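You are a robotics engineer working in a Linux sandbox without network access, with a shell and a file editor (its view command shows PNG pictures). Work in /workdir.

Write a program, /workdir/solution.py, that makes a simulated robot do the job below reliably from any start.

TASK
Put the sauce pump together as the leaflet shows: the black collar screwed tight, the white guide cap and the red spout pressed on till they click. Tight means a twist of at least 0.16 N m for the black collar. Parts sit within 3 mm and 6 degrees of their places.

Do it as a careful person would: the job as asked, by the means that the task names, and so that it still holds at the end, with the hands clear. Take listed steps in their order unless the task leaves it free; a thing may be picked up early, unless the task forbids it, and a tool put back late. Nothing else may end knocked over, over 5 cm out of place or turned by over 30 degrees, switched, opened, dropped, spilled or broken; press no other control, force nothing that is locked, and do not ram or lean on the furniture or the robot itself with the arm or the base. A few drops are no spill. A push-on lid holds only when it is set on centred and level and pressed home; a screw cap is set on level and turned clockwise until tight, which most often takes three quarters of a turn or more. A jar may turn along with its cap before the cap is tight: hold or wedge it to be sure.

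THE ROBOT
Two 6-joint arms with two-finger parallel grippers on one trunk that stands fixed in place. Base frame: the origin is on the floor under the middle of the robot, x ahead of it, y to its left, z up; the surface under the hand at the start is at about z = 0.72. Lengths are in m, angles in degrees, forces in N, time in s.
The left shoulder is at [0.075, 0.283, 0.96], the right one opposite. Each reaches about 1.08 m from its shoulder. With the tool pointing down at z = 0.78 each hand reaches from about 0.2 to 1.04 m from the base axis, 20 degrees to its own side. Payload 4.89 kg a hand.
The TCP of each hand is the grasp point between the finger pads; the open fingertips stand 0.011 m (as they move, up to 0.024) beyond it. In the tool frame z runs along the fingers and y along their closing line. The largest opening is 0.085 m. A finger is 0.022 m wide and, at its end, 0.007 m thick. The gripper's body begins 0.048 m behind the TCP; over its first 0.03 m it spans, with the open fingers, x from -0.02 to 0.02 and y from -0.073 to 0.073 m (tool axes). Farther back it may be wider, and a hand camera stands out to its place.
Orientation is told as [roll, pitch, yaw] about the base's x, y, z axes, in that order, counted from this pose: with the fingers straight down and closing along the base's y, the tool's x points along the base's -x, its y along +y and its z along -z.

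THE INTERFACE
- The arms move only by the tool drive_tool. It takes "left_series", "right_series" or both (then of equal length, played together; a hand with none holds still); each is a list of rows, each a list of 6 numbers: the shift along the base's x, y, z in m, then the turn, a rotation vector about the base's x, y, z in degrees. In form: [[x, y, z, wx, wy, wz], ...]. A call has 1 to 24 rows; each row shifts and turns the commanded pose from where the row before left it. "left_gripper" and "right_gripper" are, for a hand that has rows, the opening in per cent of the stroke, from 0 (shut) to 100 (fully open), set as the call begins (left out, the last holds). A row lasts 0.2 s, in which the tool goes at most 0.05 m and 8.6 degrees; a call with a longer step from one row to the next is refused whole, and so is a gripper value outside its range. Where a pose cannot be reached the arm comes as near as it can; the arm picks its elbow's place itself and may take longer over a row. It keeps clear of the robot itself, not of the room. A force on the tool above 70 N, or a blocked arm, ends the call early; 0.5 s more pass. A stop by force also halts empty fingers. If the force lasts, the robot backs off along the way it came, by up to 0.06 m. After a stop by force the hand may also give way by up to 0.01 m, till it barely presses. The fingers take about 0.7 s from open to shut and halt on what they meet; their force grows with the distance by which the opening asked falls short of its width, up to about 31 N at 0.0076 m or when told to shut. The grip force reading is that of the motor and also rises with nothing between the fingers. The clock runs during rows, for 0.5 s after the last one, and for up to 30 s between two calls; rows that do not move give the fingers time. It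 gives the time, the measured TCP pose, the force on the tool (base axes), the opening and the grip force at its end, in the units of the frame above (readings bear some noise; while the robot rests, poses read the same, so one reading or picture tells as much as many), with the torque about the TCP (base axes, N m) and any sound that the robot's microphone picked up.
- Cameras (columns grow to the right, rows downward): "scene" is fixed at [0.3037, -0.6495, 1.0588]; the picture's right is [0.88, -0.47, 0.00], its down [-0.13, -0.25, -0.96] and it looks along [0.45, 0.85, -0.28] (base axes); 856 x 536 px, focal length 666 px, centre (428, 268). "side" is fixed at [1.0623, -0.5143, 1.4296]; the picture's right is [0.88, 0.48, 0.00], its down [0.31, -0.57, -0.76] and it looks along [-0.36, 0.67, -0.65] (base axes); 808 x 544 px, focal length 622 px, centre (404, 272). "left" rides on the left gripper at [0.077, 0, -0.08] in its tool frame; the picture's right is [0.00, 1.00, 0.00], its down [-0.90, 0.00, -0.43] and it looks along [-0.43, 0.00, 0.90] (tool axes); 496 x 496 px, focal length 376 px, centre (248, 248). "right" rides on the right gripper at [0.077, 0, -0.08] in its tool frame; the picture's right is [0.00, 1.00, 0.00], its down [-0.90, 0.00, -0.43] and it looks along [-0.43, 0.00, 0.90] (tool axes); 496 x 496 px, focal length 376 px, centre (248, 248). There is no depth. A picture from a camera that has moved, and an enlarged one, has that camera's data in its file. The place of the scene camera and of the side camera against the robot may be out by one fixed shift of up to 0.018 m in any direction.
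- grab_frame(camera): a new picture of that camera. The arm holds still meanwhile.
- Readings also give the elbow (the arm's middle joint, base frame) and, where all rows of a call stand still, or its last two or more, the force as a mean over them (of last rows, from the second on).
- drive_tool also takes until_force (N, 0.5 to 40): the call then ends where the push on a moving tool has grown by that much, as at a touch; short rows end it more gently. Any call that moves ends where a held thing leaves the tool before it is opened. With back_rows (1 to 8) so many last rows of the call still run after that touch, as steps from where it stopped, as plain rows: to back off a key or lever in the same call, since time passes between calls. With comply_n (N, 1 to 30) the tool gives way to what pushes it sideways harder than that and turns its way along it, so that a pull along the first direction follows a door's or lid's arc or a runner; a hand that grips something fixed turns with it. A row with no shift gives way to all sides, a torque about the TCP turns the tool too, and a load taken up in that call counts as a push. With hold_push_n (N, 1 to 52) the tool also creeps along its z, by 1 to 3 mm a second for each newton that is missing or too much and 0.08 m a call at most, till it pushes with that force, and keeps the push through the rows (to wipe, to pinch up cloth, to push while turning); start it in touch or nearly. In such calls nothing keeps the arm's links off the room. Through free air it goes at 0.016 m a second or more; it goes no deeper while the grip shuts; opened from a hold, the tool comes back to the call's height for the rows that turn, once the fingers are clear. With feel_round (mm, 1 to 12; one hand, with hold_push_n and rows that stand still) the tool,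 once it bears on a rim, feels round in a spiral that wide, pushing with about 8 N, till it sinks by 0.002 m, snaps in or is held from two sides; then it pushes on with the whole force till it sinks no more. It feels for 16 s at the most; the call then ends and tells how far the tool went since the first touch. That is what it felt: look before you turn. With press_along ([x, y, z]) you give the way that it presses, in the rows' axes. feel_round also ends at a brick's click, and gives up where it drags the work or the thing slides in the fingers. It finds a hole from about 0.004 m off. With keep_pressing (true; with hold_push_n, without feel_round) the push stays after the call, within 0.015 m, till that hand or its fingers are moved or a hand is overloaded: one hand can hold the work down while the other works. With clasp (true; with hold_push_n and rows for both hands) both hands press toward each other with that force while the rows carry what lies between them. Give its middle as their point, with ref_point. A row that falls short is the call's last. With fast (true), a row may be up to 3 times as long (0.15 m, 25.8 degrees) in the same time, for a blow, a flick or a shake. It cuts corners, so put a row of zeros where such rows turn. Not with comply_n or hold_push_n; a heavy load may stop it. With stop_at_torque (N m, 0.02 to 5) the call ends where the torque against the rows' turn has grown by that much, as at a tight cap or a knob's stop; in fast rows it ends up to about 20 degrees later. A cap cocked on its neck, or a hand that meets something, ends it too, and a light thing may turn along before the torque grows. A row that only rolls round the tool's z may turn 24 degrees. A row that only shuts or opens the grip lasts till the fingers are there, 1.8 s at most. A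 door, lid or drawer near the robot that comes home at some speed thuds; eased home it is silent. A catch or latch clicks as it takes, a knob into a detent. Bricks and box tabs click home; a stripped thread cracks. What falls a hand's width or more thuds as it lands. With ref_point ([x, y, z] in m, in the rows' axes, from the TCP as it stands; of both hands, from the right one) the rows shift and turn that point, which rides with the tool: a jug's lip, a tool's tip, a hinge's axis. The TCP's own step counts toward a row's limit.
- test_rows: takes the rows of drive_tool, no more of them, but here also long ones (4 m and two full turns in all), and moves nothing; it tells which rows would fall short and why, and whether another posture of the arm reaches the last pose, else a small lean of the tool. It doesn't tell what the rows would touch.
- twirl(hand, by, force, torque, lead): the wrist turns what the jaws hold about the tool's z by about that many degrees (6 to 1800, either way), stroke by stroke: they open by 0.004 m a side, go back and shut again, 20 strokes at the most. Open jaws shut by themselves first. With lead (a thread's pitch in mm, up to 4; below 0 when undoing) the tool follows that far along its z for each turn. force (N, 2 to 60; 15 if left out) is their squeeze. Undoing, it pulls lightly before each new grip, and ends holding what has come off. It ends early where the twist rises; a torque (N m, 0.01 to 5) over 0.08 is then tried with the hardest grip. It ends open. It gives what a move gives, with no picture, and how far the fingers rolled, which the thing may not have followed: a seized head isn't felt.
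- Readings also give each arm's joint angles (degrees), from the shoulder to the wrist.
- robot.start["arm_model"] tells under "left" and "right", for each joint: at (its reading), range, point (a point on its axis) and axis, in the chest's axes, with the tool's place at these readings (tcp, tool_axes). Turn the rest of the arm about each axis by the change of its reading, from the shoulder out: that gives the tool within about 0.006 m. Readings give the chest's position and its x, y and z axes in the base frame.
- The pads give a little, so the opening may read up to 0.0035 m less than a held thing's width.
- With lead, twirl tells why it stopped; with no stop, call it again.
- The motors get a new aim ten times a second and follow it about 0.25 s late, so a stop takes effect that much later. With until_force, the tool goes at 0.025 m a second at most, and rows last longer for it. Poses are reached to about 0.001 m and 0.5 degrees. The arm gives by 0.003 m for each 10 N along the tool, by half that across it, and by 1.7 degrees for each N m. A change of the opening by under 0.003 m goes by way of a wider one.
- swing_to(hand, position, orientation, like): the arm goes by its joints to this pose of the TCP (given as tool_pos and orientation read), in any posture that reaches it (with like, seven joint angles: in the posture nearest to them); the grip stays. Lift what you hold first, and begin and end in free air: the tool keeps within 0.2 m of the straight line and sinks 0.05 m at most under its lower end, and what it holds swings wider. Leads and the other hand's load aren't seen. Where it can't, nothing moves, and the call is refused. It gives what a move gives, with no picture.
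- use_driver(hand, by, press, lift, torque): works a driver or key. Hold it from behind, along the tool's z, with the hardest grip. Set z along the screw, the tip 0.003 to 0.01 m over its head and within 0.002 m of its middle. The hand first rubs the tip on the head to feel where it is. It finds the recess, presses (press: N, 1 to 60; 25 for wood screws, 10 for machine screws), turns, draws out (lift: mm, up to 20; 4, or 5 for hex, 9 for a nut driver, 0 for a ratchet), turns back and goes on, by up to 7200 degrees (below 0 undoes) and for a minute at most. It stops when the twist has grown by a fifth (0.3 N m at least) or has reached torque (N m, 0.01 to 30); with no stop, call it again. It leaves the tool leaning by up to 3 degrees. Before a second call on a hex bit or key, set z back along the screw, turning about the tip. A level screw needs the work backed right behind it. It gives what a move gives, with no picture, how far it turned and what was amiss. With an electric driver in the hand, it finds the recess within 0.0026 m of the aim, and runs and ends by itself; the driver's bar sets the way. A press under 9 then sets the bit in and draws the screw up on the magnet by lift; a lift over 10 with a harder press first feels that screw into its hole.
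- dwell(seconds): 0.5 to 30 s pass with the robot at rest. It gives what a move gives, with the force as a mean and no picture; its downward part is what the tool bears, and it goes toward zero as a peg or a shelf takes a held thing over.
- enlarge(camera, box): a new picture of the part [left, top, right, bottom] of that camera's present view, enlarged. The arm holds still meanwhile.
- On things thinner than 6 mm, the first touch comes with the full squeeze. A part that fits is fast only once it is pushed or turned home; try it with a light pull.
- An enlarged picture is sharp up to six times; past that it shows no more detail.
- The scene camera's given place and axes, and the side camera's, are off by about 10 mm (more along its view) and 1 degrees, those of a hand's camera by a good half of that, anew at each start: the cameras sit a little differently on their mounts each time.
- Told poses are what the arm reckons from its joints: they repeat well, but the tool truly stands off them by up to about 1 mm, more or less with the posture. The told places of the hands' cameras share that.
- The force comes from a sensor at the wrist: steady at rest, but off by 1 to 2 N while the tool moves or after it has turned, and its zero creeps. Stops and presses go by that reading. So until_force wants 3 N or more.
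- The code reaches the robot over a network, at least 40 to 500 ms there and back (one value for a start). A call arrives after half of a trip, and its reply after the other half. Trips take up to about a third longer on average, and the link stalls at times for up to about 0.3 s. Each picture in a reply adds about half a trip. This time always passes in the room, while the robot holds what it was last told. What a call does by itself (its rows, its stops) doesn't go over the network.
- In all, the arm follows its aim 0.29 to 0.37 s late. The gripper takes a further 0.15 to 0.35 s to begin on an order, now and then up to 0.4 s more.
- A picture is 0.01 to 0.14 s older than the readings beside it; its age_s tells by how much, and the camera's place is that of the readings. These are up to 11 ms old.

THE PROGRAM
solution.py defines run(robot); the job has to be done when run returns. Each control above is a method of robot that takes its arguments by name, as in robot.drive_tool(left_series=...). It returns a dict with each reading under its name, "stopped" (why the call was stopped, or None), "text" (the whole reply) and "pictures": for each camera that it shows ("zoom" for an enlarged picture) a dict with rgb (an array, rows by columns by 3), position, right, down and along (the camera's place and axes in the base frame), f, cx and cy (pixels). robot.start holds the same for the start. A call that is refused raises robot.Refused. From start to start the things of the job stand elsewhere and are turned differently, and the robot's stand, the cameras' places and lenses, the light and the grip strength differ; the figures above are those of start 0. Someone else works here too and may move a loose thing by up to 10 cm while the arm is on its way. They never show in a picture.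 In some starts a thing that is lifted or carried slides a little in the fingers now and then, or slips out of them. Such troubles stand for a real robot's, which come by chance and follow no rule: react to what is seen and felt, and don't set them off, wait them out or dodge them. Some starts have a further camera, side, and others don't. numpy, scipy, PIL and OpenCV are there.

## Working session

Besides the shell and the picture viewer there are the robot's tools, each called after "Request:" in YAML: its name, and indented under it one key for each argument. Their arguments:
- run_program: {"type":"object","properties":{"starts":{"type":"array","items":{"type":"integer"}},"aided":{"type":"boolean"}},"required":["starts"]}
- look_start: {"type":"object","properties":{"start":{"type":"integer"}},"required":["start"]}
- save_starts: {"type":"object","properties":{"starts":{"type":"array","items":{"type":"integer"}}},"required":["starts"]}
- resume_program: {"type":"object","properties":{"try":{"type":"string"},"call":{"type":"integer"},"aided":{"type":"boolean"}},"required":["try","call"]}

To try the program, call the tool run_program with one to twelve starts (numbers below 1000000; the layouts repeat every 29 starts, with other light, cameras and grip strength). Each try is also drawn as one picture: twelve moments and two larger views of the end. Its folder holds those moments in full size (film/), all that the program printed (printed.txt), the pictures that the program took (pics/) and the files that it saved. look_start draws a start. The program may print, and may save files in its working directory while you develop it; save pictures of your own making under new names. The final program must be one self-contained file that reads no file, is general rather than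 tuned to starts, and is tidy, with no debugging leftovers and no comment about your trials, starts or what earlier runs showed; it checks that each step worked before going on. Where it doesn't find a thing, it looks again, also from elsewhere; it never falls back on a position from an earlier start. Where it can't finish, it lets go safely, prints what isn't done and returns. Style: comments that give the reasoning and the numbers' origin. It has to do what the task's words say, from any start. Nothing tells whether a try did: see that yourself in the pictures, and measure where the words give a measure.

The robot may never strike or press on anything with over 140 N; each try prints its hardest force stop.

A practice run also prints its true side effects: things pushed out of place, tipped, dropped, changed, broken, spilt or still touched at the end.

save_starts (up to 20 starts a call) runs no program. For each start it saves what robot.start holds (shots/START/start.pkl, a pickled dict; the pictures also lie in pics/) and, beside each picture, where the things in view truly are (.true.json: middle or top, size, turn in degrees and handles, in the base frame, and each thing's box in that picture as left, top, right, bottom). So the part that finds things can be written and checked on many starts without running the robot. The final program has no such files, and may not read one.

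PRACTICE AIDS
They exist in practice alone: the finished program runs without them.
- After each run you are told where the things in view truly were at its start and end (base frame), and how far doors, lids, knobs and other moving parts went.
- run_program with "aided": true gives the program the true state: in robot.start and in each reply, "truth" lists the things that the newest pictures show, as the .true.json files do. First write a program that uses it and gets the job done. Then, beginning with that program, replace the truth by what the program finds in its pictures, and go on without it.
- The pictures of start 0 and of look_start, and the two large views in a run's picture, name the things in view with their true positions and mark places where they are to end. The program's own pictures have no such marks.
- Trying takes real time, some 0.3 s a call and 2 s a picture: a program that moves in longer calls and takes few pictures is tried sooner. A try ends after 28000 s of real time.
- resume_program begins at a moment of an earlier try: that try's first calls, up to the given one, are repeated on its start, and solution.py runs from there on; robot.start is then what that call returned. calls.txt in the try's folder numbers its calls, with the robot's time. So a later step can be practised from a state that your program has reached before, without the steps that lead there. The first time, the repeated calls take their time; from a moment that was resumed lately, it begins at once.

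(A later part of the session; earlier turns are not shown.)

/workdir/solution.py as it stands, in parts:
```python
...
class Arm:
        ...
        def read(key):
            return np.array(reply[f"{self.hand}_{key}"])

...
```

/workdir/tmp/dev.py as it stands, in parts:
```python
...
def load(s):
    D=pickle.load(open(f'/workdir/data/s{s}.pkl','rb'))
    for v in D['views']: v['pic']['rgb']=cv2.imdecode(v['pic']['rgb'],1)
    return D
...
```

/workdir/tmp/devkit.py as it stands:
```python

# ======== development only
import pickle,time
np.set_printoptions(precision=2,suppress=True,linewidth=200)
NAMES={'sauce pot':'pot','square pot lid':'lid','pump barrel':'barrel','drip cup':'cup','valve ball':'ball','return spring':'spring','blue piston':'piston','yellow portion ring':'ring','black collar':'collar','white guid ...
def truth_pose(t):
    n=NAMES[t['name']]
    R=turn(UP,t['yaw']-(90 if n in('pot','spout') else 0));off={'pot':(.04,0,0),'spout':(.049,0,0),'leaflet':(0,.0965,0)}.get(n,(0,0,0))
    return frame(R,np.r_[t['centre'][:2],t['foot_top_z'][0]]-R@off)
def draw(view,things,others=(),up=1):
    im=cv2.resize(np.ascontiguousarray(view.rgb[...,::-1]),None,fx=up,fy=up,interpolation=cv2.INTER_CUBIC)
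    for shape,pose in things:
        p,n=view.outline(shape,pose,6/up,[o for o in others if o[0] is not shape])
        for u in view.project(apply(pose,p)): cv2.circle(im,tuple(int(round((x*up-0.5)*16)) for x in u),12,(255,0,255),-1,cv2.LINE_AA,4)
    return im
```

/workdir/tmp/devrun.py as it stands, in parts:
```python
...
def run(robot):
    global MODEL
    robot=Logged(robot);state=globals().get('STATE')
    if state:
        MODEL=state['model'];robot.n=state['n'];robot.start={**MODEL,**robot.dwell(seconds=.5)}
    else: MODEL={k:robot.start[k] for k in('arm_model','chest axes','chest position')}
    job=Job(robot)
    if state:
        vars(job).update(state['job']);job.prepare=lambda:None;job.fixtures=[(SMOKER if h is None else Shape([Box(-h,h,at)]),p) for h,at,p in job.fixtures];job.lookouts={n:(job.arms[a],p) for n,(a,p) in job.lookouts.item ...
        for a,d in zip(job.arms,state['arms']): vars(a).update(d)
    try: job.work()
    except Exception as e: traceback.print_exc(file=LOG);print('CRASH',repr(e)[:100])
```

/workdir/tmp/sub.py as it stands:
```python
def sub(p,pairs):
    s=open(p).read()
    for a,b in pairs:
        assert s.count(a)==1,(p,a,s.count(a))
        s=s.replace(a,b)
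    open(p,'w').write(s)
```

```bash
cd /workdir; cut -c1-230 runs/026_start42/log.txt
```

```text
#435 t1117     dwell l 0 {'seconds': 0.5} [0.4198, 0.4198, 1.0993] F [0.7, -0.3, 0.1] T [0.05, 0.12, 0.05] o 0.0853 
#436 t1123     drive r 24  [0.4418, -0.4137, 1.1082] F [-0.1, -2.1, 2.1] T [0.25, -0.01, -0.01] o 0.0853 
#437 t1124     drive r 3  [0.4201, -0.4207, 1.0999] F [0.0, -1.5, 1.9] T [0.16, 0.0, -0.01] o 0.0853 
#438 t1130     drive l 24 {'left_gripper': 100.0} [0.7708, 0.1724, 0.9927] F [-3.9, 2.2, -0.8] T [-0.32, -0.58, 0.02] o 0.0853 
#439 t1131     drive l 1 {'left_gripper': 100.0} [0.7709, 0.1726, 0.9929] F [-3.5, 1.7, -1.1] T [-0.25, -0.53, 0.0] o 0.0853 
#440 t1131 FIT f001 check spout share 0.10 moved [-0.1 -0.  -0.5 -0.  -0.2 -0.1] at [767.5 171.8 907. ] ERR [-247.4  191.1  189.4] tilt 0 true 176 yaw -33.6 0.7s
#440 t1131 FIT f002 check spout share 0.28 moved [-3.5 12.3  7.5 -2.   3.9  3.3] at [764.1 184.1 923. ] ERR [-249.4  201.1  209. ] tilt 4 true 176 yaw -30.3 0.6s
#440 t1131 CHECK spout False
#441 t1136     drive l 9 {'left_gripper': 100.0} [0.9005, 0.0088, 0.8622] F [-1.9, 0.3, -2.4] T [-0.1, -0.47, -0.05] o 0.0853 
#443 t1142     drive l 24 {'left_gripper': 100.0} [0.8985, 0.0045, 0.9039] F [1.1, 1.0, 0.4] T [-0.1, 0.21, -0.06] o 0.0853 
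#444 t1145     drive l 12 {'left_gripper': 100.0} [0.8972, 0.002, 0.8624] F [2.7, -0.1, 1.8] T [0.1, 0.59, 0.07] o 0.0853 
#445 t1145 FIT f003 inspect spout share 0.55 moved [-0.9 -0.6  5.3  3.3  3.4  7. ] at [936.4  15.1 726.7] ERR [ 1.2 -1.   5.8] tilt 4 true 176 yaw 0.1 0.7s
#445 t1145 FIT f004 inspect spout share 0.84 moved [ 0.7 -1.9  1.1  3.8  3.9  7.1] at [937.6  14.  749.1] ERR [ 0.9 -0.7  0.7] tilt 175 true 176 yaw 0.2 0.6s
#445 t1145 FIT f005 inspect spout share 0.77 moved [ 0.1 -0.2  0.6 -0.   0.  -0. ] at [937.4  13.8 748.2] ERR [ 1.  -0.9  0.3] tilt 176 true 176 yaw 0.2 0.6s
#445 t1145 PLAN spout ('right', 'cost 11.4 lean 150', 0.054, False) 9.1s
#446 t1162     drive l 21  [0.4201, 0.42, 1.0999] F [2.0, -0.3, -0.2] T [0.09, 0.31, 0.04] o 0.0853 
#447 t1167     drive r 23 {'right_gripper': 63.5} [0.9053, 0.0149, 0.806] F [-0.5, -1.3, 1.3] T [0.09, 0.01, 0.12] o 0.054 
#448 t1167 FIT f006 pick spout share 0.73 moved [-1.6  0.6 -0.  -0.   0.  -0.9] at [935.8  14.4 748.2] ERR [-1.2 -0.8  0.3] tilt 176 true 176 yaw -0.7 0.3s
#449 t1169     drive r 1  [0.9107, 0.0155, 0.794] F [-0.9, -1.2, 2.2] T [0.1, 0.01, 0.11] o 0.054 
#450 t1171     drive r 10 {'until_force': 5} [0.9318, 0.0145, 0.7536] F [0.0, -0.5, 0.0] T [0.05, 0.01, 0.03] o 0.054 
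#451 t1174     drive r 1 {'right_gripper': 35.3} [0.9316, 0.0144, 0.7535] F [0.3, -0.7, 0.1] T [0.08, 0.01, 0.03] o 0.038 
#452 t1175     drive r 3  [0.9316, 0.0144, 0.7735] F [-0.1, -0.1, -0.7] T [0.02, -0.03, -0.02] o 0.038 
#453 t1202     drive r 24  [0.7399, 0.2, 1.0701] F [2.3, -0.1, -4.9] T [0.49, -0.46, 0.16] o 0.038 
#454 t1202 FIT f007 measure_load spout share 0.66 moved [ 0.5  0.1 -0.1 -0.4 -0.6  0.8] at [ 745.1  204.4 1072.1] ERR [-1.1  0.5  0.3] tilt 48 true 48 yaw -14.4 0.3s
#455 t1207     drive l 15 {'left_gripper': 63.5} [0.7559, 0.281, 1.1433] F [-2.2, 3.0, 0.1] T [-0.27, -0.25, 0.26] o 0.0544 
#456 t1208     drive l 1  [0.7523, 0.2561, 1.1192] F [-2.3, 2.7, -0.3] T [-0.3, -0.22, 0.25] o 0.0544 
#457 t1210     drive l 10 {'until_force': 5} [0.7477, 0.2227, 1.0896] F [0.7, -0.3, -0.3] T [0.01, 0.08, -0.05] o 0.0544 
#458 t1212     drive l 1 {'left_gripper': 35.3} [0.748, 0.2224, 1.089] F [3.4, 0.3, -0.4] T [-0.01, -0.03, 0.07] o 0.0376 
#459 t1214     drive r 1 {'right_gripper': 54.1} [0.7402, 0.2004, 1.0702] F [2.0, -1.2, -4.8] T [0.47, -0.46, 0.24] o 0.046 
#460 t1216     drive r 6  [0.695, 0.143, 1.0361] F [1.3, 0.5, -4.2] T [0.52, -0.36, 0.03] o 0.046 
#461 t1222     drive r 24  [0.5149, -0.4142, 1.1147] F [0.9, -0.4, -1.1] T [0.06, 0.11, -0.01] o 0.046 
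#462 t1223     drive r 4  [0.4198, -0.4195, 1.0998] F [0.8, 0.4, -0.5] T [-0.05, 0.12, -0.03] o 0.046 
#463 t1226     drive l 12  [0.7001, 0.3572, 0.783] F [2.2, -3.2, 0.3] T [0.47, 0.3, 0.0] o 0.0376 
#464 t1226 FIT f008 measure_load spout share 0.86 moved [ 0.3 -0.3 -0.3  0.3  0.6 -1.4] at [700.  357.2 757.8] ERR [1.4 0.1 1.5] tilt 0 true 0 yaw -0.6 0.4s
#465 t1229     drive l 5 {'until_force': 5} [0.6995, 0.358, 0.7592] F [-0.1, 0.5, 0.0] T [-0.1, 0.04, 0.02] o 0.0376 
#466 t1231     drive l 13 {'until_force': 3.5} [0.6997, 0.3578, 0.7538] F [0.4, -0.3, -0.1] T [0.01, 0.01, -0.01] o 0.0376 {'stopped': 'the tool changed by as much as was asked'}
#467 t1232     drive l 1 {'left_gripper': 56.5} [0.6997, 0.3579, 0.7537] F [0.0, -0.3, -0.3] T [0.04, -0.01, -0.02] o 0.0481 
#468 t1234     drive l 5  [0.6999, 0.358, 0.8141] F [0.2, 0.2, -1.3] T [-0.03, 0.0, -0.03] o 0.0481 
#468 t1234 SET_DOWN
#468 t1234 SET_DOWN
#469 t1236     drive l 3 {'left_gripper': 100.0} [0.6598, 0.4112, 0.8822] F [-0.2, -0.3, -1.5] T [0.06, -0.13, -0.04] o 0.0853 
#471 t1240     drive l 9 {'left_gripper': 100.0} [0.7395, 0.4092, 0.8822] F [-2.2, 1.4, -0.5] T [-0.21, -0.37, -0.01] o 0.0853 
#472 t1240 FIT f009 inspect spout share 0.87 moved [ 0.5  0.3 -0.1  0.3  0.1  0. ] at [700.4 358.1 728.5] ERR [ 1.5 -0.1  1.4] tilt 1 true 0 yaw -0.2 0.8s
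#472 t1240 FIT f010 inspect spout share 0.71 moved [ 0.6  0.2 -4.3  0.3  0.   0.4] at [700.4 357.9 751. ] ERR [ 1.2  0.  -3.1] tilt 179 true 0 yaw 0.2 0.6s
#472 t1240 FIT f011 inspect spout share 0.87 moved [-0.   0.1  0.9  0.   0.  -0. ] at [700.3 358.1 728.9] ERR [1.5 0.1 1.4] tilt 0 true 0 yaw -0.2 0.5s
#472 t1240 PLAN spout ('left', 'cost 1.2 lean 0', 0.054, True) 0.2s
#473 t1244     drive l 5 {'left_gripper': 63.5} [0.7006, 0.3585, 0.8148] F [-0.7, 0.4, -0.5] T [-0.07, -0.15, -0.05] o 0.0544 
#474 t1244 FIT f012 pick spout share 0.90 moved [-0.2 -0.3 -0.3 -0.  -0.   0.1] at [700.1 357.7 728.6] ERR [ 1.2 -0.3  1.1] tilt 0 true 0 yaw -0.1 0.3s
#475 t1245     drive l 1  [0.7001, 0.3585, 0.799] F [-0.9, 1.0, -0.8] T [-0.13, -0.18, -0.03] o 0.0544 
#476 t1248     drive l 10 {'until_force': 5} [0.7004, 0.3582, 0.754] F [-0.1, -0.2, 0.3] T [0.01, -0.03, -0.02] o 0.0544 
#477 t1250     drive l 1 {'left_gripper': 35.3} [0.7003, 0.3582, 0.7541] F [-0.4, 0.4, 0.0] T [-0.08, -0.06, -0.02] o 0.038 
#478 t1252     drive l 3  [0.7001, 0.3581, 0.774] F [-0.3, -0.1, -1.1] T [-0.02, -0.06, -0.04] o 0.038 
#479 t1256     drive l 18  [0.8, 0.2102, 1.0005] F [2.6, -1.1, 0.4] T [0.17, 0.44, 0.05] o 0.038 
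#480 t1256 FIT f013 measure_load spout share 0.84 moved [-0.5  0.3 -0.1  0.4  0.8  0.2] at [800.  210.6 974.9] ERR [ 1.4 -0.4  1. ] tilt 1 true 1 yaw -0.5 0.6s
#481 t1256 FIT f014 measure_pump cap share 0.90 moved [0.2 0.  0.5 0.  0.  0. ] at [767.8 171.8 862.5] ERR [ 0.8 -0.2 -0. ] tilt 0 true 0 0.7s
#481 t1256 FIT f015 measure_pump piston share 0.72 moved [-0.1 -0.  -0.   0.1 -0.1 -0. ] at [767.7 171.8 837.2] ERR [ 0.7 -0.3  0.2] tilt 0 true 0 0.6s
#482 t1260     drive l 2  [0.7675, 0.1719, 1.0007] F [2.6, -1.1, 0.4] T [0.18, 0.44, 0.07] o 0.038 
#483 t1265     drive l 24 {'until_force': 6} [0.7671, 0.1715, 0.9419] F [0.5, -0.3, 0.3] T [0.02, 0.06, 0.01] o 0.038 
#484 t1269     drive l 13 {'until_force': 6} [0.7669, 0.1715, 0.9333] F [-0.7, 0.3, 0.9] T [0.03, -0.01, 0.0] o 0.038 {'stopped': 'the tool changed by as much as was asked', 'heard': 'snap'}
#484 t1269 LOWER spout True rest -0.2
#485 t1270     drive l 1 {'left_gripper': 56.5} [0.7669, 0.1716, 0.9333] F [-0.4, 0.2, -0.1] T [-0.01, -0.06, 0.01] o 0.0481 
#486 t1272     drive l 5  [0.7668, 0.1718, 0.993] F [-0.8, 0.1, -1.0] T [0.0, -0.1, 0.0] o 0.0481 
#487 t1272 FIT f016 check spout share 0.86 moved [ 0.1 -0.6 -0.5  0.   0.1  0. ] at [768.  171.2 907.4] ERR [ 1.1 -0.6 -0. ] tilt 0 true 0 yaw -0.5 0.9s
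#487 t1272 CHECK spout True
#487 t1272 DONE spout
#488 t1277     drive l 14  [0.4204, 0.4203, 1.0995] F [0.1, 0.5, -0.5] T [-0.07, 0.01, 0.02] o 0.0481 
#488 t1277 PRINT The pump is put together.
```

View /workdir/runs/026_start42/film.png

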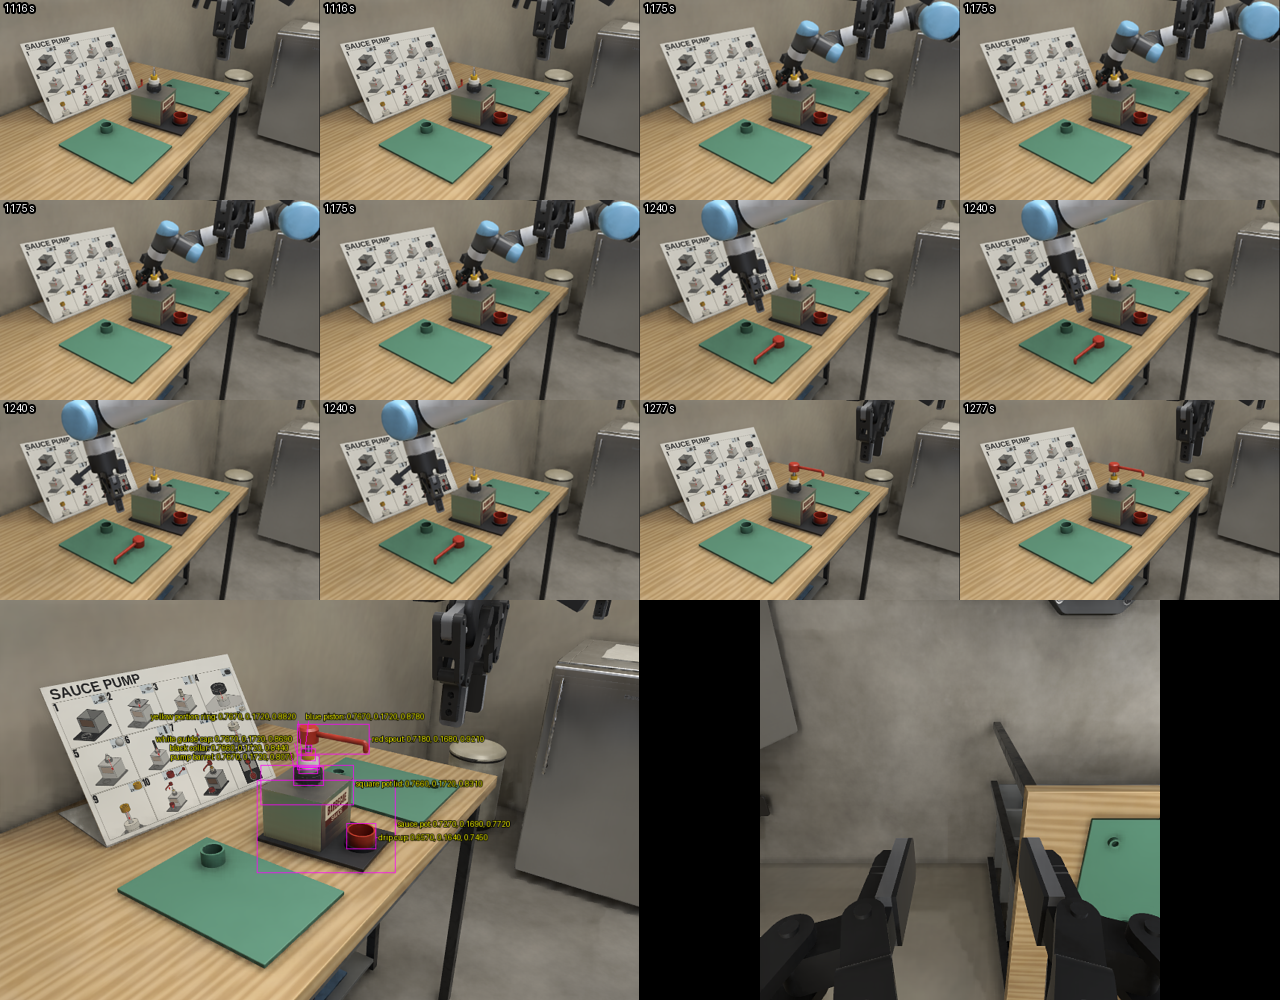

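```bash
cd /workdir; cat tmp/build.py; for p in "44 387" "34 119" "41 369" "32 123" "46 245"; do set -- $p; grep -E "^$2 " runs/024_start$1/calls.txt; done
```

```text
import sys,glob,base64
s=''.join(open(f).read() for f in sorted(glob.glob('/workdir/src/*.py')))
if len(sys.argv)>1:
    s+=open('/workdir/tmp/devkit.py').read()
    if len(sys.argv)>2: s+='\nimport base64\nSTATE=pickle.loads(base64.b64decode(%r))\n'%base64.b64encode(open(sys.argv[2],'rb').read()).decode()
    s+=open(sys.argv[1]).read()
open('/workdir/solution.py','w').write(s);compile(s,'solution.py','exec')
387 1080.4 s grab_frame
119 299.5 s grab_frame
369 946.1 s grab_frame
123 393.0 s grab_frame
245 659.5 s grab_frame
```

```bash
cd /workdir; cat > tmp/build.py <<'EOF'
import sys,glob,base64,os,pickle
s=''.join(open(f).read() for f in sorted(glob.glob('/workdir/src/*.py')))
if len(sys.argv)>1:
    s+=open('/workdir/tmp/devkit.py').read()
    if len(sys.argv)>2:
        S={}
        for f in sys.argv[2:]:
            st=pickle.load(open(f,'rb')) if 0 else None
            n=''.join(c for c in os.path.basename(f) if c.isdigit())
            t=[float(l.split()[1]) for l in open(os.path.dirname(f)+'/calls.txt') if l.split()[0]==n][0]
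            S[t]=base64.b64encode(open(f,'rb').read()).decode()
        s+='\nimport base64\nSTATES=%r\nSTATE=True\n'%S
    s+=open(sys.argv[1]).read()
open('/workdir/solution.py','w').write(s);compile(s,'solution.py','exec')
EOF
python3 - <<'EOF'
exec(open('/workdir/tmp/sub.py').read())
sub('/workdir/tmp/devrun.py',[("""        MODEL=state['model'];robot.n=state['n'];robot.start={**MODEL,**robot.dwell(seconds=.5)}
""","""        r=robot.dwell(seconds=.5);state=pickle.loads(base64.b64decode(STATES[min(STATES,key=lambda t:abs(t-r['t']))]))
        MODEL=state['model'];robot.n=state['n']+1;robot.start={**MODEL,**r}
""")])
EOF
python3 tmp/build.py tmp/devrun.py runs/024_start44/state_spout387.pkl runs/024_start34/state_collar119.pkl runs/024_start41/state_ring369.pkl runs/024_start32/state_lid123.pkl runs/024_start46/state_spring245.pkl; ls -la solution.py
```

```text
-rw-r--r-- 1 agent agent 799189 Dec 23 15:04 solution.py
```

Request:
resume_program:
  try: "024_start34"
  call: 119
  aided: true

```text
start 34: the program ran to its end; ended at 964 s after 238 calls; force stops 0; side effects: none; picture: runs/027_start34/film.png
truly, at the start (base frame, m): sauce pot middle [0.8, 0.073, 0.772], turned -47.0 degrees; square pot lid middle [0.896, 0.404, 0.742], turned 164.0 degrees; pump barrel middle [1.025, 0.187, 0.783], turned -139.0 degrees; drip cup middle [0.778, 0.31, 0.743], turned -86.0 degrees; valve ball middle [0.55, -0.017, 0.736], turned -18.0 degrees; return spring middle [0.678, 0.117, 0.762], turned 88.0 degrees; blue piston middle [0.572, -0.156, 0.769], turned -21.0 degrees; yellow portion ring middle [0.73, 0.176, 0.727], turned 58.0 degrees; black collar middle [0.471, -0.179, 0.729], turned -84.0 degrees; white guide cap middle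 [0.538, 0.073, 0.734], turned -116.0 degrees; red spout middle [0.703, -0.136, 0.733], turned -18.0 degrees; leaflet middle [0.989, -0.09, 0.853], turned -135.0 degrees; pot lid board middle [0.88, 0.315, 0.736], turned -135.0 degrees; pump parts board middle [0.541, -0.025, 0.734], turned -135.0 degrees
truly, at the end (base frame, m): sauce pot middle [0.797, 0.076, 0.772], turned -52.0 degrees; square pot lid middle [0.829, 0.1, 0.831], turned 128.0 degrees; pump barrel middle [0.829, 0.099, 0.807], turned -95.0 degrees; drip cup middle [0.743, 0.033, 0.745], turned -18.0 degrees; valve ball middle [0.829, 0.099, 0.758], turned -31.0 degrees; return spring middle [0.828, 0.099, 0.794], turned 103.0 degrees; blue piston middle [0.83, 0.099, 0.879], turned -18.0 degrees; yellow portion ring middle [0.83, 0.099, 0.883], turned 3.0 degrees; black collar middle [0.829, 0.1, 0.844], turned -80.0 degrees; white guide cap middle [0.829, 0.099, 0.87], turned -163.0 degrees; red spout middle [0.791, 0.069, 0.92], turned -52.0 degrees
#273 t769 ring: the fingers missed the ring
#357 t964 The pump is put together.
```

```bash
cd /workdir; sed -n 1,45p runs/027_start34/log.txt | cut -c1-220; grep -n -B22 -A32 "fingers missed" runs/027_start34/log.txt | cut -c1-220
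```

```text
#1 t301     dwell l 0 {'seconds': 0.5} [0.42, 0.4199, 1.1002] F [2.2, -1.5, 2.1] T [0.19, 0.21, -0.06] o 0.0853 
#121 t307     drive r 24  [0.4507, -0.4066, 1.109] F [-0.9, 0.3, 1.4] T [-0.04, -0.08, 0.01] o 0.0853 
#122 t308     drive r 4  [0.4206, -0.4207, 1.0997] F [0.5, -0.5, 0.6] T [0.09, 0.08, 0.0] o 0.0853 
#123 t313     drive l 20 {'left_gripper': 100.0} [0.8286, 0.0995, 0.9264] F [-1.3, 0.2, -0.5] T [-0.01, -0.17, 0.0] o 0.0853 
#124 t313 FIT f001 check collar share 0.10 moved [-0.1 -0.5  1.4 -0.5  0.5  0. ] at [828.6 100.1 836.4] ERR [ 42.7  91.2 101.4] tilt 1 true 12 1.0s
#124 t313 FIT f002 check collar share 0.18 moved [-4.3 -7.2 -6.1  7.5 -0.7 -0. ] at [824.5  93.4 836.9] ERR [ 38.4  83.2 101.8] tilt 8 true 12 1.1s
#124 t313 CHECK collar False
#125 t321     drive l 20  [0.4194, 0.4198, 1.1004] F [1.9, -1.5, 1.2] T [0.2, 0.15, -0.08] o 0.0853 
#126 t326     drive r 18 {'right_gripper': 100.0} [0.7289, 0.0554, 0.974] F [1.0, -1.0, -0.2] T [0.2, 0.08, -0.02] o 0.0853 
#128 t331     drive r 15 {'right_gripper': 100.0} [0.7561, 0.0142, 0.9735] F [-5.7, 1.4, 0.2] T [-0.26, -0.66, -0.05] o 0.0853 
#130 t334     drive r 4 {'right_gripper': 100.0} [0.6792, -0.0369, 0.9129] F [-7.2, 2.7, 0.3] T [-0.34, -0.6, -0.51] o 0.0853 
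#131 t334 FIT f003 search_pump collar share 0.37 moved [-0.1  0.2 -1.6 -0.1  0.1  3. ] at [738.4   3.3 755.4] ERR [-54.2 -11.8  11.4] tilt 90 true 12 1.1s
#131 t334 FIT f004 search_pump collar share 0.76 moved [-4.   2.3  4.4  4.9 10.5  0. ] at [784.5   9.5 735.4] ERR [ 0.1 -0.2  0.2] tilt 12 true 12 1.1s
#131 t334 FIT f005 search_pump collar share 0.32 moved [ 0.4  0.  -0.3  1.   0.2 -0. ] at [741.   17.  730.7] ERR [-45.    7.8  -4.3] tilt 1 true 12 1.1s
#131 t334 FIT f006 search_pump collar share 0.36 moved [ 0.1  0.4 -3.4  0.  -0.   2.6] at [713.8  29.6 753.6] ERR [-78.8  14.6   9.6] tilt 90 true 12 1.2s
#131 t334 FIT f007 search_pump collar share 0.36 moved [ 1.8  0.5  1.4  1.6 -1.9  2.4] at [765.1 -22.4 758.4] ERR [-27.6 -37.4  14. ] tilt 93 true 12 1.1s
#131 t334 FIT f008 search_pump collar share 0.31 moved [-1.2  2.  -2.1  0.1 -0.1  2.3] at [701.5  42.9 754.9] ERR [-91.1  27.8  10.8] tilt 90 true 12 1.1s
#132 t368     drive r 17  [0.4191, -0.4194, 1.0996] F [-0.3, -0.2, 0.4] T [0.03, -0.06, -0.02] o 0.0853 
#133 t373     drive l 18 {'left_gripper': 100.0} [0.7698, 0.0271, 0.8492] F [2.5, -1.9, 1.4] T [0.24, 0.23, -0.05] o 0.0853 
#135 t379     drive l 24 {'left_gripper': 100.0} [0.7369, 0.029, 0.9026] F [-1.1, 0.0, -1.1] T [-0.07, -0.22, -0.04] o 0.0853 
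#136 t381     drive l 5 {'left_gripper': 100.0} [0.732, 0.0302, 0.8343] F [-2.6, -0.3, -0.1] T [0.01, -0.3, 0.06] o 0.0853 
#137 t381 FIT f009 inspect collar share 0.48 moved [-0.8 -0.8  0.7 -1.1  0.1  0.2] at [783.7   8.8 736.1] ERR [-0.7 -0.8  0.9] tilt 11 true 12 2.1s
#137 t381 FIT f010 inspect collar share 0.34 moved [-0.4 -0.4  0.6  0.1  1.9  0.1] at [787.3   7.6 753.7] ERR [-0.6 -0.6  0.9] tilt 167 true 12 1.5s
#137 t381 PLAN collar ('left', 'cost 2.7 lean 0', 0.069, True) 1.0s
#138 t392     drive l 24 {'left_gripper': 81.2} [0.8164, -0.0016, 0.8926] F [1.7, -1.2, 1.7] T [0.13, 0.09, -0.09] o 0.0692 
#139 t394     drive l 8 {'left_gripper': 81.2} [0.7997, 0.0032, 0.8214] F [1.9, -2.0, 3.0] T [0.2, 0.05, -0.13] o 0.0692 
#140 t394 FIT f011 pick collar share 0.69 moved [ 0.6 -0.2 -0.8  0.3  0.  -0.1] at [784.3   8.6 735.3] ERR [-0.1 -1.   0.2] tilt 11 true 12 0.6s
#141 t396     drive l 1  [0.7976, 0.0038, 0.8049] F [1.7, -1.9, 2.7] T [0.2, 0.03, -0.16] o 0.0692 
#142 t399     drive l 9 {'until_force': 5} [0.7896, 0.0065, 0.7609] F [0.0, -0.3, 0.5] T [0.03, -0.04, 0.0] o 0.0692 
#143 t401     drive l 1 {'left_gripper': 52.9} [0.7897, 0.0064, 0.761] F [0.0, -0.2, 0.3] T [0.02, -0.04, 0.02] o 0.0532 
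#144 t402     drive l 3  [0.7895, 0.0064, 0.7811] F [-0.5, 0.4, -0.5] T [-0.05, -0.07, 0.0] o 0.0532 
#145 t406     drive l 9  [0.8361, 0.1143, 0.9508] F [0.4, -0.9, -0.5] T [0.11, 0.01, 0.0] o 0.0532 
#146 t406 FIT f012 measure_load collar share 0.69 moved [ 0.7  0.4  0.4  0.6 -2.4 -0. ] at [836.7 114.5 924.9] ERR [ 0.3 -0.6 -0.1] tilt 3 true 3 1.0s
#147 t406 FIT f013 measure_pump barrel share 0.62 moved [ 1.1 -1.4  0.2 -0.  -0.   0. ] at [829.9  99.2 743.7] ERR [-0.1 -0.8 -0.3] tilt 0 true 0 0.8s
#148 t409     drive l 1  [0.8306, 0.0992, 0.9504] F [1.3, -0.5, 0.0] T [0.07, 0.15, 0.01] o 0.0532 
#149 t415     drive l 24 {'until_force': 6} [0.8305, 0.0988, 0.891] F [-0.2, 0.0, -0.5] T [-0.04, -0.04, -0.02] o 0.0532 
#150 t420     drive l 24 {'until_force': 6} [0.8298, 0.0992, 0.8698] F [-1.4, 0.4, 0.2] T [0.02, -0.08, 0.0] o 0.0528 {'stopped': 'the tool changed by as much as was asked'}
#150 t420 LOWER collar True rest 0.2
#151 t422     drive l 1 {'left_gripper': 74.1} [0.8307, 0.0993, 0.87] F [-0.6, -0.4, 0.5] T [0.08, -0.06, 0.02] o 0.0628 
#152 t423     drive l 4  [0.8306, 0.0992, 0.93] F [0.2, 0.1, -0.5] T [-0.03, 0.04, 0.01] o 0.0628 
#153 t427     drive l 14 {'until_force': 5, 'left_gripper': 77.6} [0.8303, 0.099, 0.8657] F [-0.3, 0.4, 1.3] T [-0.04, -0.05, -0.01] o 0.066 
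#154 t447     twirl l 0 {'hand': 'left', 'by': 310, 'force': 25, 'torque': 0.2, 'lead': 3} [0.8295, 0.0993, 0.8638] F [-3.0, 1.9, -1.8] T [-0.22, -0.3, 0.06] o 0.0656 {'fingers rolled': 310.0, 'strokes': 3}
#155 t448     drive l 1 {'until_force': 5, 'left_gripper': 77.6} [0.8295, 0.0993, 0.8618] F [-0.4, 0.0, -0.5] T [0.03, -0.05, 0.01] o 0.0656 
#156 t479     twirl l 0 {'hand': 'left', 'by': 310, 'force': 25, 'torque': 0.2, 'lead': 3} [0.8295, 0.0998, 0.8594] F [1.1, -1.1, 0.5] T [0.15, 0.11, -0.03] o 0.0668 {'fingers rolled': 310.0, 'strokes': 4}
#157 t480     drive l 1 {'until_force': 5, 'left_gripper': 77.6} [0.8296, 0.0997, 0.8597] F [-0.3, -0.3, 1.0] T [0.04, -0.03, -0.01] o 0.0668 
161-#256 t730     drive l 24 {'until_force': 6} [0.8294, 0.098, 0.9415] F [0.6, 0.4, -0.2] T [-0.05, 0.09, -0.01] o 0.0388 
162-#257 t736     drive l 24 {'until_force': 6} [0.8283, 0.0978, 0.9047] F [0.0, -0.5, -0.1] T [0.08, -0.01, 0.02] o 0.0388 
163-#258 t738     drive l 13 {'until_force': 6} [0.8291, 0.0981, 0.8934] F [0.6, 0.0, -0.8] T [0.0, 0.1, 0.0] o 0.0388 {'stopped': 'the tool changed by as much as was asked'}
164-#259 t742     drive l 13 {'until_force': 12} [0.8289, 0.0979, 0.8875] F [-2.3, 1.3, 11.3] T [-0.01, -0.06, 0.01] o 0.0388 
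165-#259 t742 LOWER cap True rest 0.2
166-#260 t744     drive l 1 {'left_gripper': 57.6} [0.8289, 0.0977, 0.8871] F [-0.2, 0.9, 0.3] T [-0.12, -0.04, -0.02] o 0.0488 
167-#261 t745     drive l 4  [0.8288, 0.0979, 0.9416] F [-0.1, 0.5, 0.6] T [-0.04, 0.01, -0.02] o 0.0488 
168-#262 t745 FIT f049 check cap share 0.83 moved [ 0.6 -0.4  0.6  0.2 -0.2  0. ] at [829.3  98.4 863. ] ERR [-0.8 -0.7 -0.5] tilt 0 true 0 0.8s
169-#262 t745 CHECK cap True
170-#262 t745 DONE cap
171-#263 t751     drive l 13 {'left_gripper': 100.0} [0.7099, 0.1697, 0.8209] F [-0.8, 0.4, 1.5] T [-0.03, -0.09, -0.03] o 0.0853 
172-#265 t756     drive l 15 {'left_gripper': 100.0} [0.7173, 0.1937, 0.8214] F [3.8, -2.2, 2.4] T [0.32, 0.45, -0.09] o 0.0848 
173-#266 t756 FIT f050 inspect ring share 0.54 moved [-0.  -0.2 -0.4 -0.  -1.3  0. ] at [729.8 175.1 720.2] ERR [-0.2 -0.9  0.2] tilt 0 true 0 1.1s
174-#266 t756 FIT f051 inspect ring share 0.55 moved [ 0.  -0.   0.1 -0.  -0.   0. ] at [729.8 175.1 720.1] ERR [-0.2 -0.9  0.1] tilt 0 true 0 0.8s
175-#266 t756 PLAN ring ('left', 'cost 1.6 lean 0', 0.04, True) 0.7s
176-#267 t761     drive l 7 {'left_gripper': 47.1} [0.7295, 0.1755, 0.8075] F [1.9, -0.9, 2.4] T [0.12, 0.17, -0.06] o 0.0404 
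177-#268 t761 FIT f052 pick ring share 0.89 moved [ 0.2 -0.  -0.3 -0.  -0.   0. ] at [730.  175.  719.7] ERR [ 0.  -1.  -0.3] tilt 0 true 0 0.6s
178-#269 t762     drive l 1  [0.7296, 0.1754, 0.7918] F [2.3, -0.5, 2.2] T [0.07, 0.23, -0.05] o 0.0404 
179-#270 t765     drive l 10 {'until_force': 5} [0.7298, 0.1753, 0.7471] F [-0.1, -0.1, 0.4] T [0.01, -0.01, -0.01] o 0.0404 
180-#271 t767     drive l 1 {'left_gripper': 18.8} [0.7298, 0.1753, 0.7472] F [-0.5, 0.0, 0.5] T [0.01, -0.09, -0.01] o 0.0156 
181-#272 t768     drive l 1 {'left_gripper': 47.5} [0.7298, 0.1753, 0.7472] F [-0.5, -0.3, 0.5] T [0.04, -0.08, -0.02] o 0.0404 
182-#273 t769     drive l 2  [0.7289, 0.1754, 0.8075] F [-0.8, 0.2, 0.2] T [-0.02, -0.13, -0.02] o 0.0404 
183:#273 t769 PRINT ring: the fingers missed the ring
184-#274 t771     drive l 1 {'left_gripper': 56.9} [0.7291, 0.1753, 0.8075] F [-0.5, 0.4, 0.3] T [-0.05, -0.07, -0.01] o 0.0484 
185-#275 t774     drive l 13  [0.7295, 0.1755, 0.9995] F [-0.2, -0.2, -0.4] T [0.0, -0.04, 0.0] o 0.0484 
186-#276 t778     drive l 10 {'left_gripper': 100.0} [0.5227, 0.3205, 1.1204] F [-0.5, -0.6, 0.5] T [0.08, -0.11, -0.04] o 0.0853 
187-#278 t780     drive l 9 {'left_gripper': 100.0} [0.6627, 0.1197, 1.0995] F [-0.8, -0.1, -0.7] T [0.0, -0.1, -0.03] o 0.0853 
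188-#280 t783     drive l 10 {'left_gripper': 100.0} [0.8028, 0.381, 1.0999] F [-1.1, -0.4, -0.2] T [0.08, -0.16, -0.02] o 0.0853 
189-#282 t788     drive l 19 {'left_gripper': 100.0} [0.9432, 0.4205, 1.0813] F [-5.2, 0.3, -1.5] T [-0.04, -0.65, -0.02] o 0.0853 
190-#284 t794     drive l 24 {'left_gripper': 100.0} [0.9453, 0.2477, 1.0827] F [-0.3, -0.4, -1.8] T [-0.01, -0.23, 0.02] o 0.0853 
191-#285 t799     drive l 19 {'left_gripper': 100.0} [0.9235, 0.1207, 1.0803] F [3.9, -1.0, 1.4] T [0.12, 0.41, -0.04] o 0.0853 
192-#287 t804     drive l 22  [0.4201, 0.4202, 1.1009] F [0.2, -0.2, -0.8] T [0.02, 0.01, -0.01] o 0.0853 
193-#288 t808     drive r 12 {'right_gripper': 100.0} [0.4023, -0.0393, 1.1197] F [0.8, 0.1, 0.3] T [-0.02, 0.11, -0.03] o 0.0853 
194-#290 t811     drive r 9 {'right_gripper': 100.0} [0.5025, -0.2594, 1.0998] F [1.6, 0.2, 0.8] T [-0.03, 0.2, -0.07] o 0.0853 
195-#292 t814     drive r 10 {'right_gripper': 100.0} [0.7829, -0.2194, 1.1] F [0.3, 0.0, 0.6] T [0.01, 0.03, -0.03] o 0.0853 
196-#294 t819     drive r 22 {'right_gripper': 100.0} [0.7037, -0.1196, 1.0996] F [-6.8, 1.9, 2.4] T [-0.37, -0.74, 0.0] o 0.0853 
197-#295 t819 SURVEY 8s {'parts board': [0, 0, 0], 'lid board': [0, -1, 0], 'pot': [0, -1, 0], 'lid': [-1, 0, 0], 'barrel': [-1, 1, -1], 'collar': [-1, 0, 0], 'ball': [-1, 1, 0], 'spring': [0, 1, -1], 'piston': [-2, 1, 0
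198-#296 t833     drive r 24  [0.4407, -0.4131, 1.107] F [-0.2, 0.6, 0.3] T [-0.08, 0.0, -0.02] o 0.0853 
199-#297 t834     drive r 3  [0.4207, -0.4196, 1.0999] F [-0.3, 0.4, 1.2] T [-0.05, -0.05, -0.03] o 0.0853 
200-#298 t839     drive l 15 {'left_gripper': 100.0} [0.6559, 0.2082, 0.8211] F [-2.7, 0.4, -1.3] T [-0.08, -0.37, 0.03] o 0.0853 
201-#300 t842     drive l 9 {'left_gripper': 100.0} [0.6889, 0.1982, 0.821] F [-1.7, 1.4, -2.3] T [-0.14, -0.07, 0.11] o 0.0853 
202-#301 t842 FIT f053 inspect ring share 0.62 moved [-0.2  1.  -0.8  1.3 -0.7 -0. ] at [675.4 215.8 719.8] ERR [ 0.4 -0.3 -0.2] tilt 1 true 0 0.7s
203-#301 t842 FIT f054 inspect ring share 0.58 moved [-0.  -0.2 -0.2 -0.  -0.   0. ] at [675.3 215.5 719.8] ERR [ 0.3 -0.5 -0.2] tilt 0 true 0 0.4s
204-#301 t842 PLAN ring ('left', 'cost 1.7 lean 0', 0.04, True) 0.4s
205-#302 t845     drive l 4 {'left_gripper': 47.1} [0.6756, 0.2155, 0.8071] F [-1.8, 0.7, -1.5] T [-0.08, -0.16, 0.04] o 0.0396 
206-#303 t845 FIT f055 pick ring share 0.89 moved [-0.1  0.1  0.1 -0.   0.  -0. ] at [675.2 215.6 719.9] ERR [ 0.2 -0.4 -0.1] tilt 0 true 0 0.3s
207-#304 t847     drive l 1  [0.6759, 0.2155, 0.792] F [-2.9, 0.5, -1.8] T [-0.04, -0.33, 0.07] o 0.0396 
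208-#305 t850     drive l 10 {'until_force': 5} [0.6753, 0.2156, 0.7471] F [0.4, 0.4, -0.2] T [-0.07, 0.05, 0.02] o 0.0396 
209-#306 t851     drive l 1 {'left_gripper': 18.8} [0.6753, 0.2156, 0.7471] F [0.4, 0.2, 0.2] T [-0.04, 0.04, 0.02] o 0.024 
210-#307 t853     drive l 3  [0.6756, 0.2156, 0.7671] F [0.0, 0.7, 0.0] T [-0.1, -0.01, -0.01] o 0.024 
211-#308 t856     drive l 12  [0.829, 0.0994, 1.0022] F [-0.2, 1.2, -0.3] T [-0.18, 0.0, 0.0] o 0.024 
212-#309 t856 FIT f056 measure_load ring share 0.81 moved [ 0.   0.2 -0.3 -0.2  0.   0. ] at [828.9  99.6 974.7] ERR [-0.1 -0.4 -0.3] tilt 0 true 0 0.4s
213-#310 t856 FIT f057 measure_pump cap share 0.89 moved [ 1.1 -1.3  0.9  0.  -0.   0. ] at [829.5  98.5 862.9] ERR [-0.5 -0.5 -0.6] tilt 0 true 0 0.5s
214-#310 t856 FIT f058 measure_pump piston share 0.83 moved [ 0.1  0.1 -0.  -0.1  0.3  0. ] at [829.6  98.5 837.6] ERR [-0.1 -0.4  0.6] tilt 0 true 0 0.4s
215-#311 t859     drive l 1  [0.8299, 0.0985, 1.003] F [-0.1, 0.4, -0.6] T [-0.06, 0.0, 0.01] o 0.024 
```

Request:
resume_program:
  try: "024_start41"
  call: 369
  aided: true

```text
start 41: the program ran to its end; ended at 1944 s after 283 calls; force stops 0; side effects: none; picture: runs/028_start41/film.png
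truly, at the start (base frame, m): sauce pot middle [0.808, 0.117, 0.772], turned -113.0 degrees; square pot lid middle [0.997, 0.415, 0.742], turned 127.0 degrees; pump barrel middle [0.985, 0.178, 0.791], turned 132.0 degrees; drip cup middle [0.912, 0.285, 0.743], turned -142.0 degrees; valve ball middle [0.61, 0.167, 0.728], turned 85.0 degrees; return spring middle [0.646, -0.182, 0.77], turned 170.0 degrees; blue piston middle [0.716, -0.113, 0.769], turned 38.0 degrees; yellow portion ring middle [0.71, 0.285, 0.727], turned 153.0 degrees; black collar middle [0.455, 0.054, 0.734], turned 76.0 degrees; white guide cap middle [0.508, 0.12, 0.726], turned -27.0 degrees; red spout middle [0.488, -0.124, 0.738], turned -66.0 degrees; pump parts board middle [0.612, -0.025, 0.734], turned -135.0 degrees; leaflet middle [0.983, -0.13, 0.853], turned -140.0 degrees; pot lid board middle [0.953, 0.302, 0.736], turned -139.0 degrees
truly, at the end (base frame, m): sauce pot middle [0.809, 0.119, 0.772], turned -116.0 degrees; square pot lid middle [0.845, 0.101, 0.831], turned 65.0 degrees; pump barrel middle [0.845, 0.101, 0.807], turned 93.0 degrees; drip cup middle [0.912, 0.285, 0.743], turned -142.0 degrees; valve ball middle [0.845, 0.101, 0.758], turned 64.0 degrees; return spring middle [0.845, 0.1, 0.794], turned -134.0 degrees; blue piston middle [0.845, 0.1, 0.878], turned 41.0 degrees; yellow portion ring middle [0.822, 0.179, 0.835], turned 137.0 degrees; black collar middle [0.845, 0.101, 0.844], turned 57.0 degrees; white guide cap middle [0.845, 0.101, 0.869], turned -9.0 degrees; red spout middle [0.488, -0.124, 0.738], turned -66.0 degrees
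#386 t1008 ring: the ring is not where it was expected
#422 t1128 ring: the ring is not where it was expected
#459 t1253 ring: the ring is not where it was expected
#497 t1386 ring: no hand can get at the ring
#535 t1525 ring: the ring is not where it was expected
#577 t1674 ring: no hand can get at the ring
#613 t1806 ring: the ring is not where it was expected
#651 t1937 ring: the ring is not where it was expected
#652 t1944 Not fitted: ring, cup, spout
```

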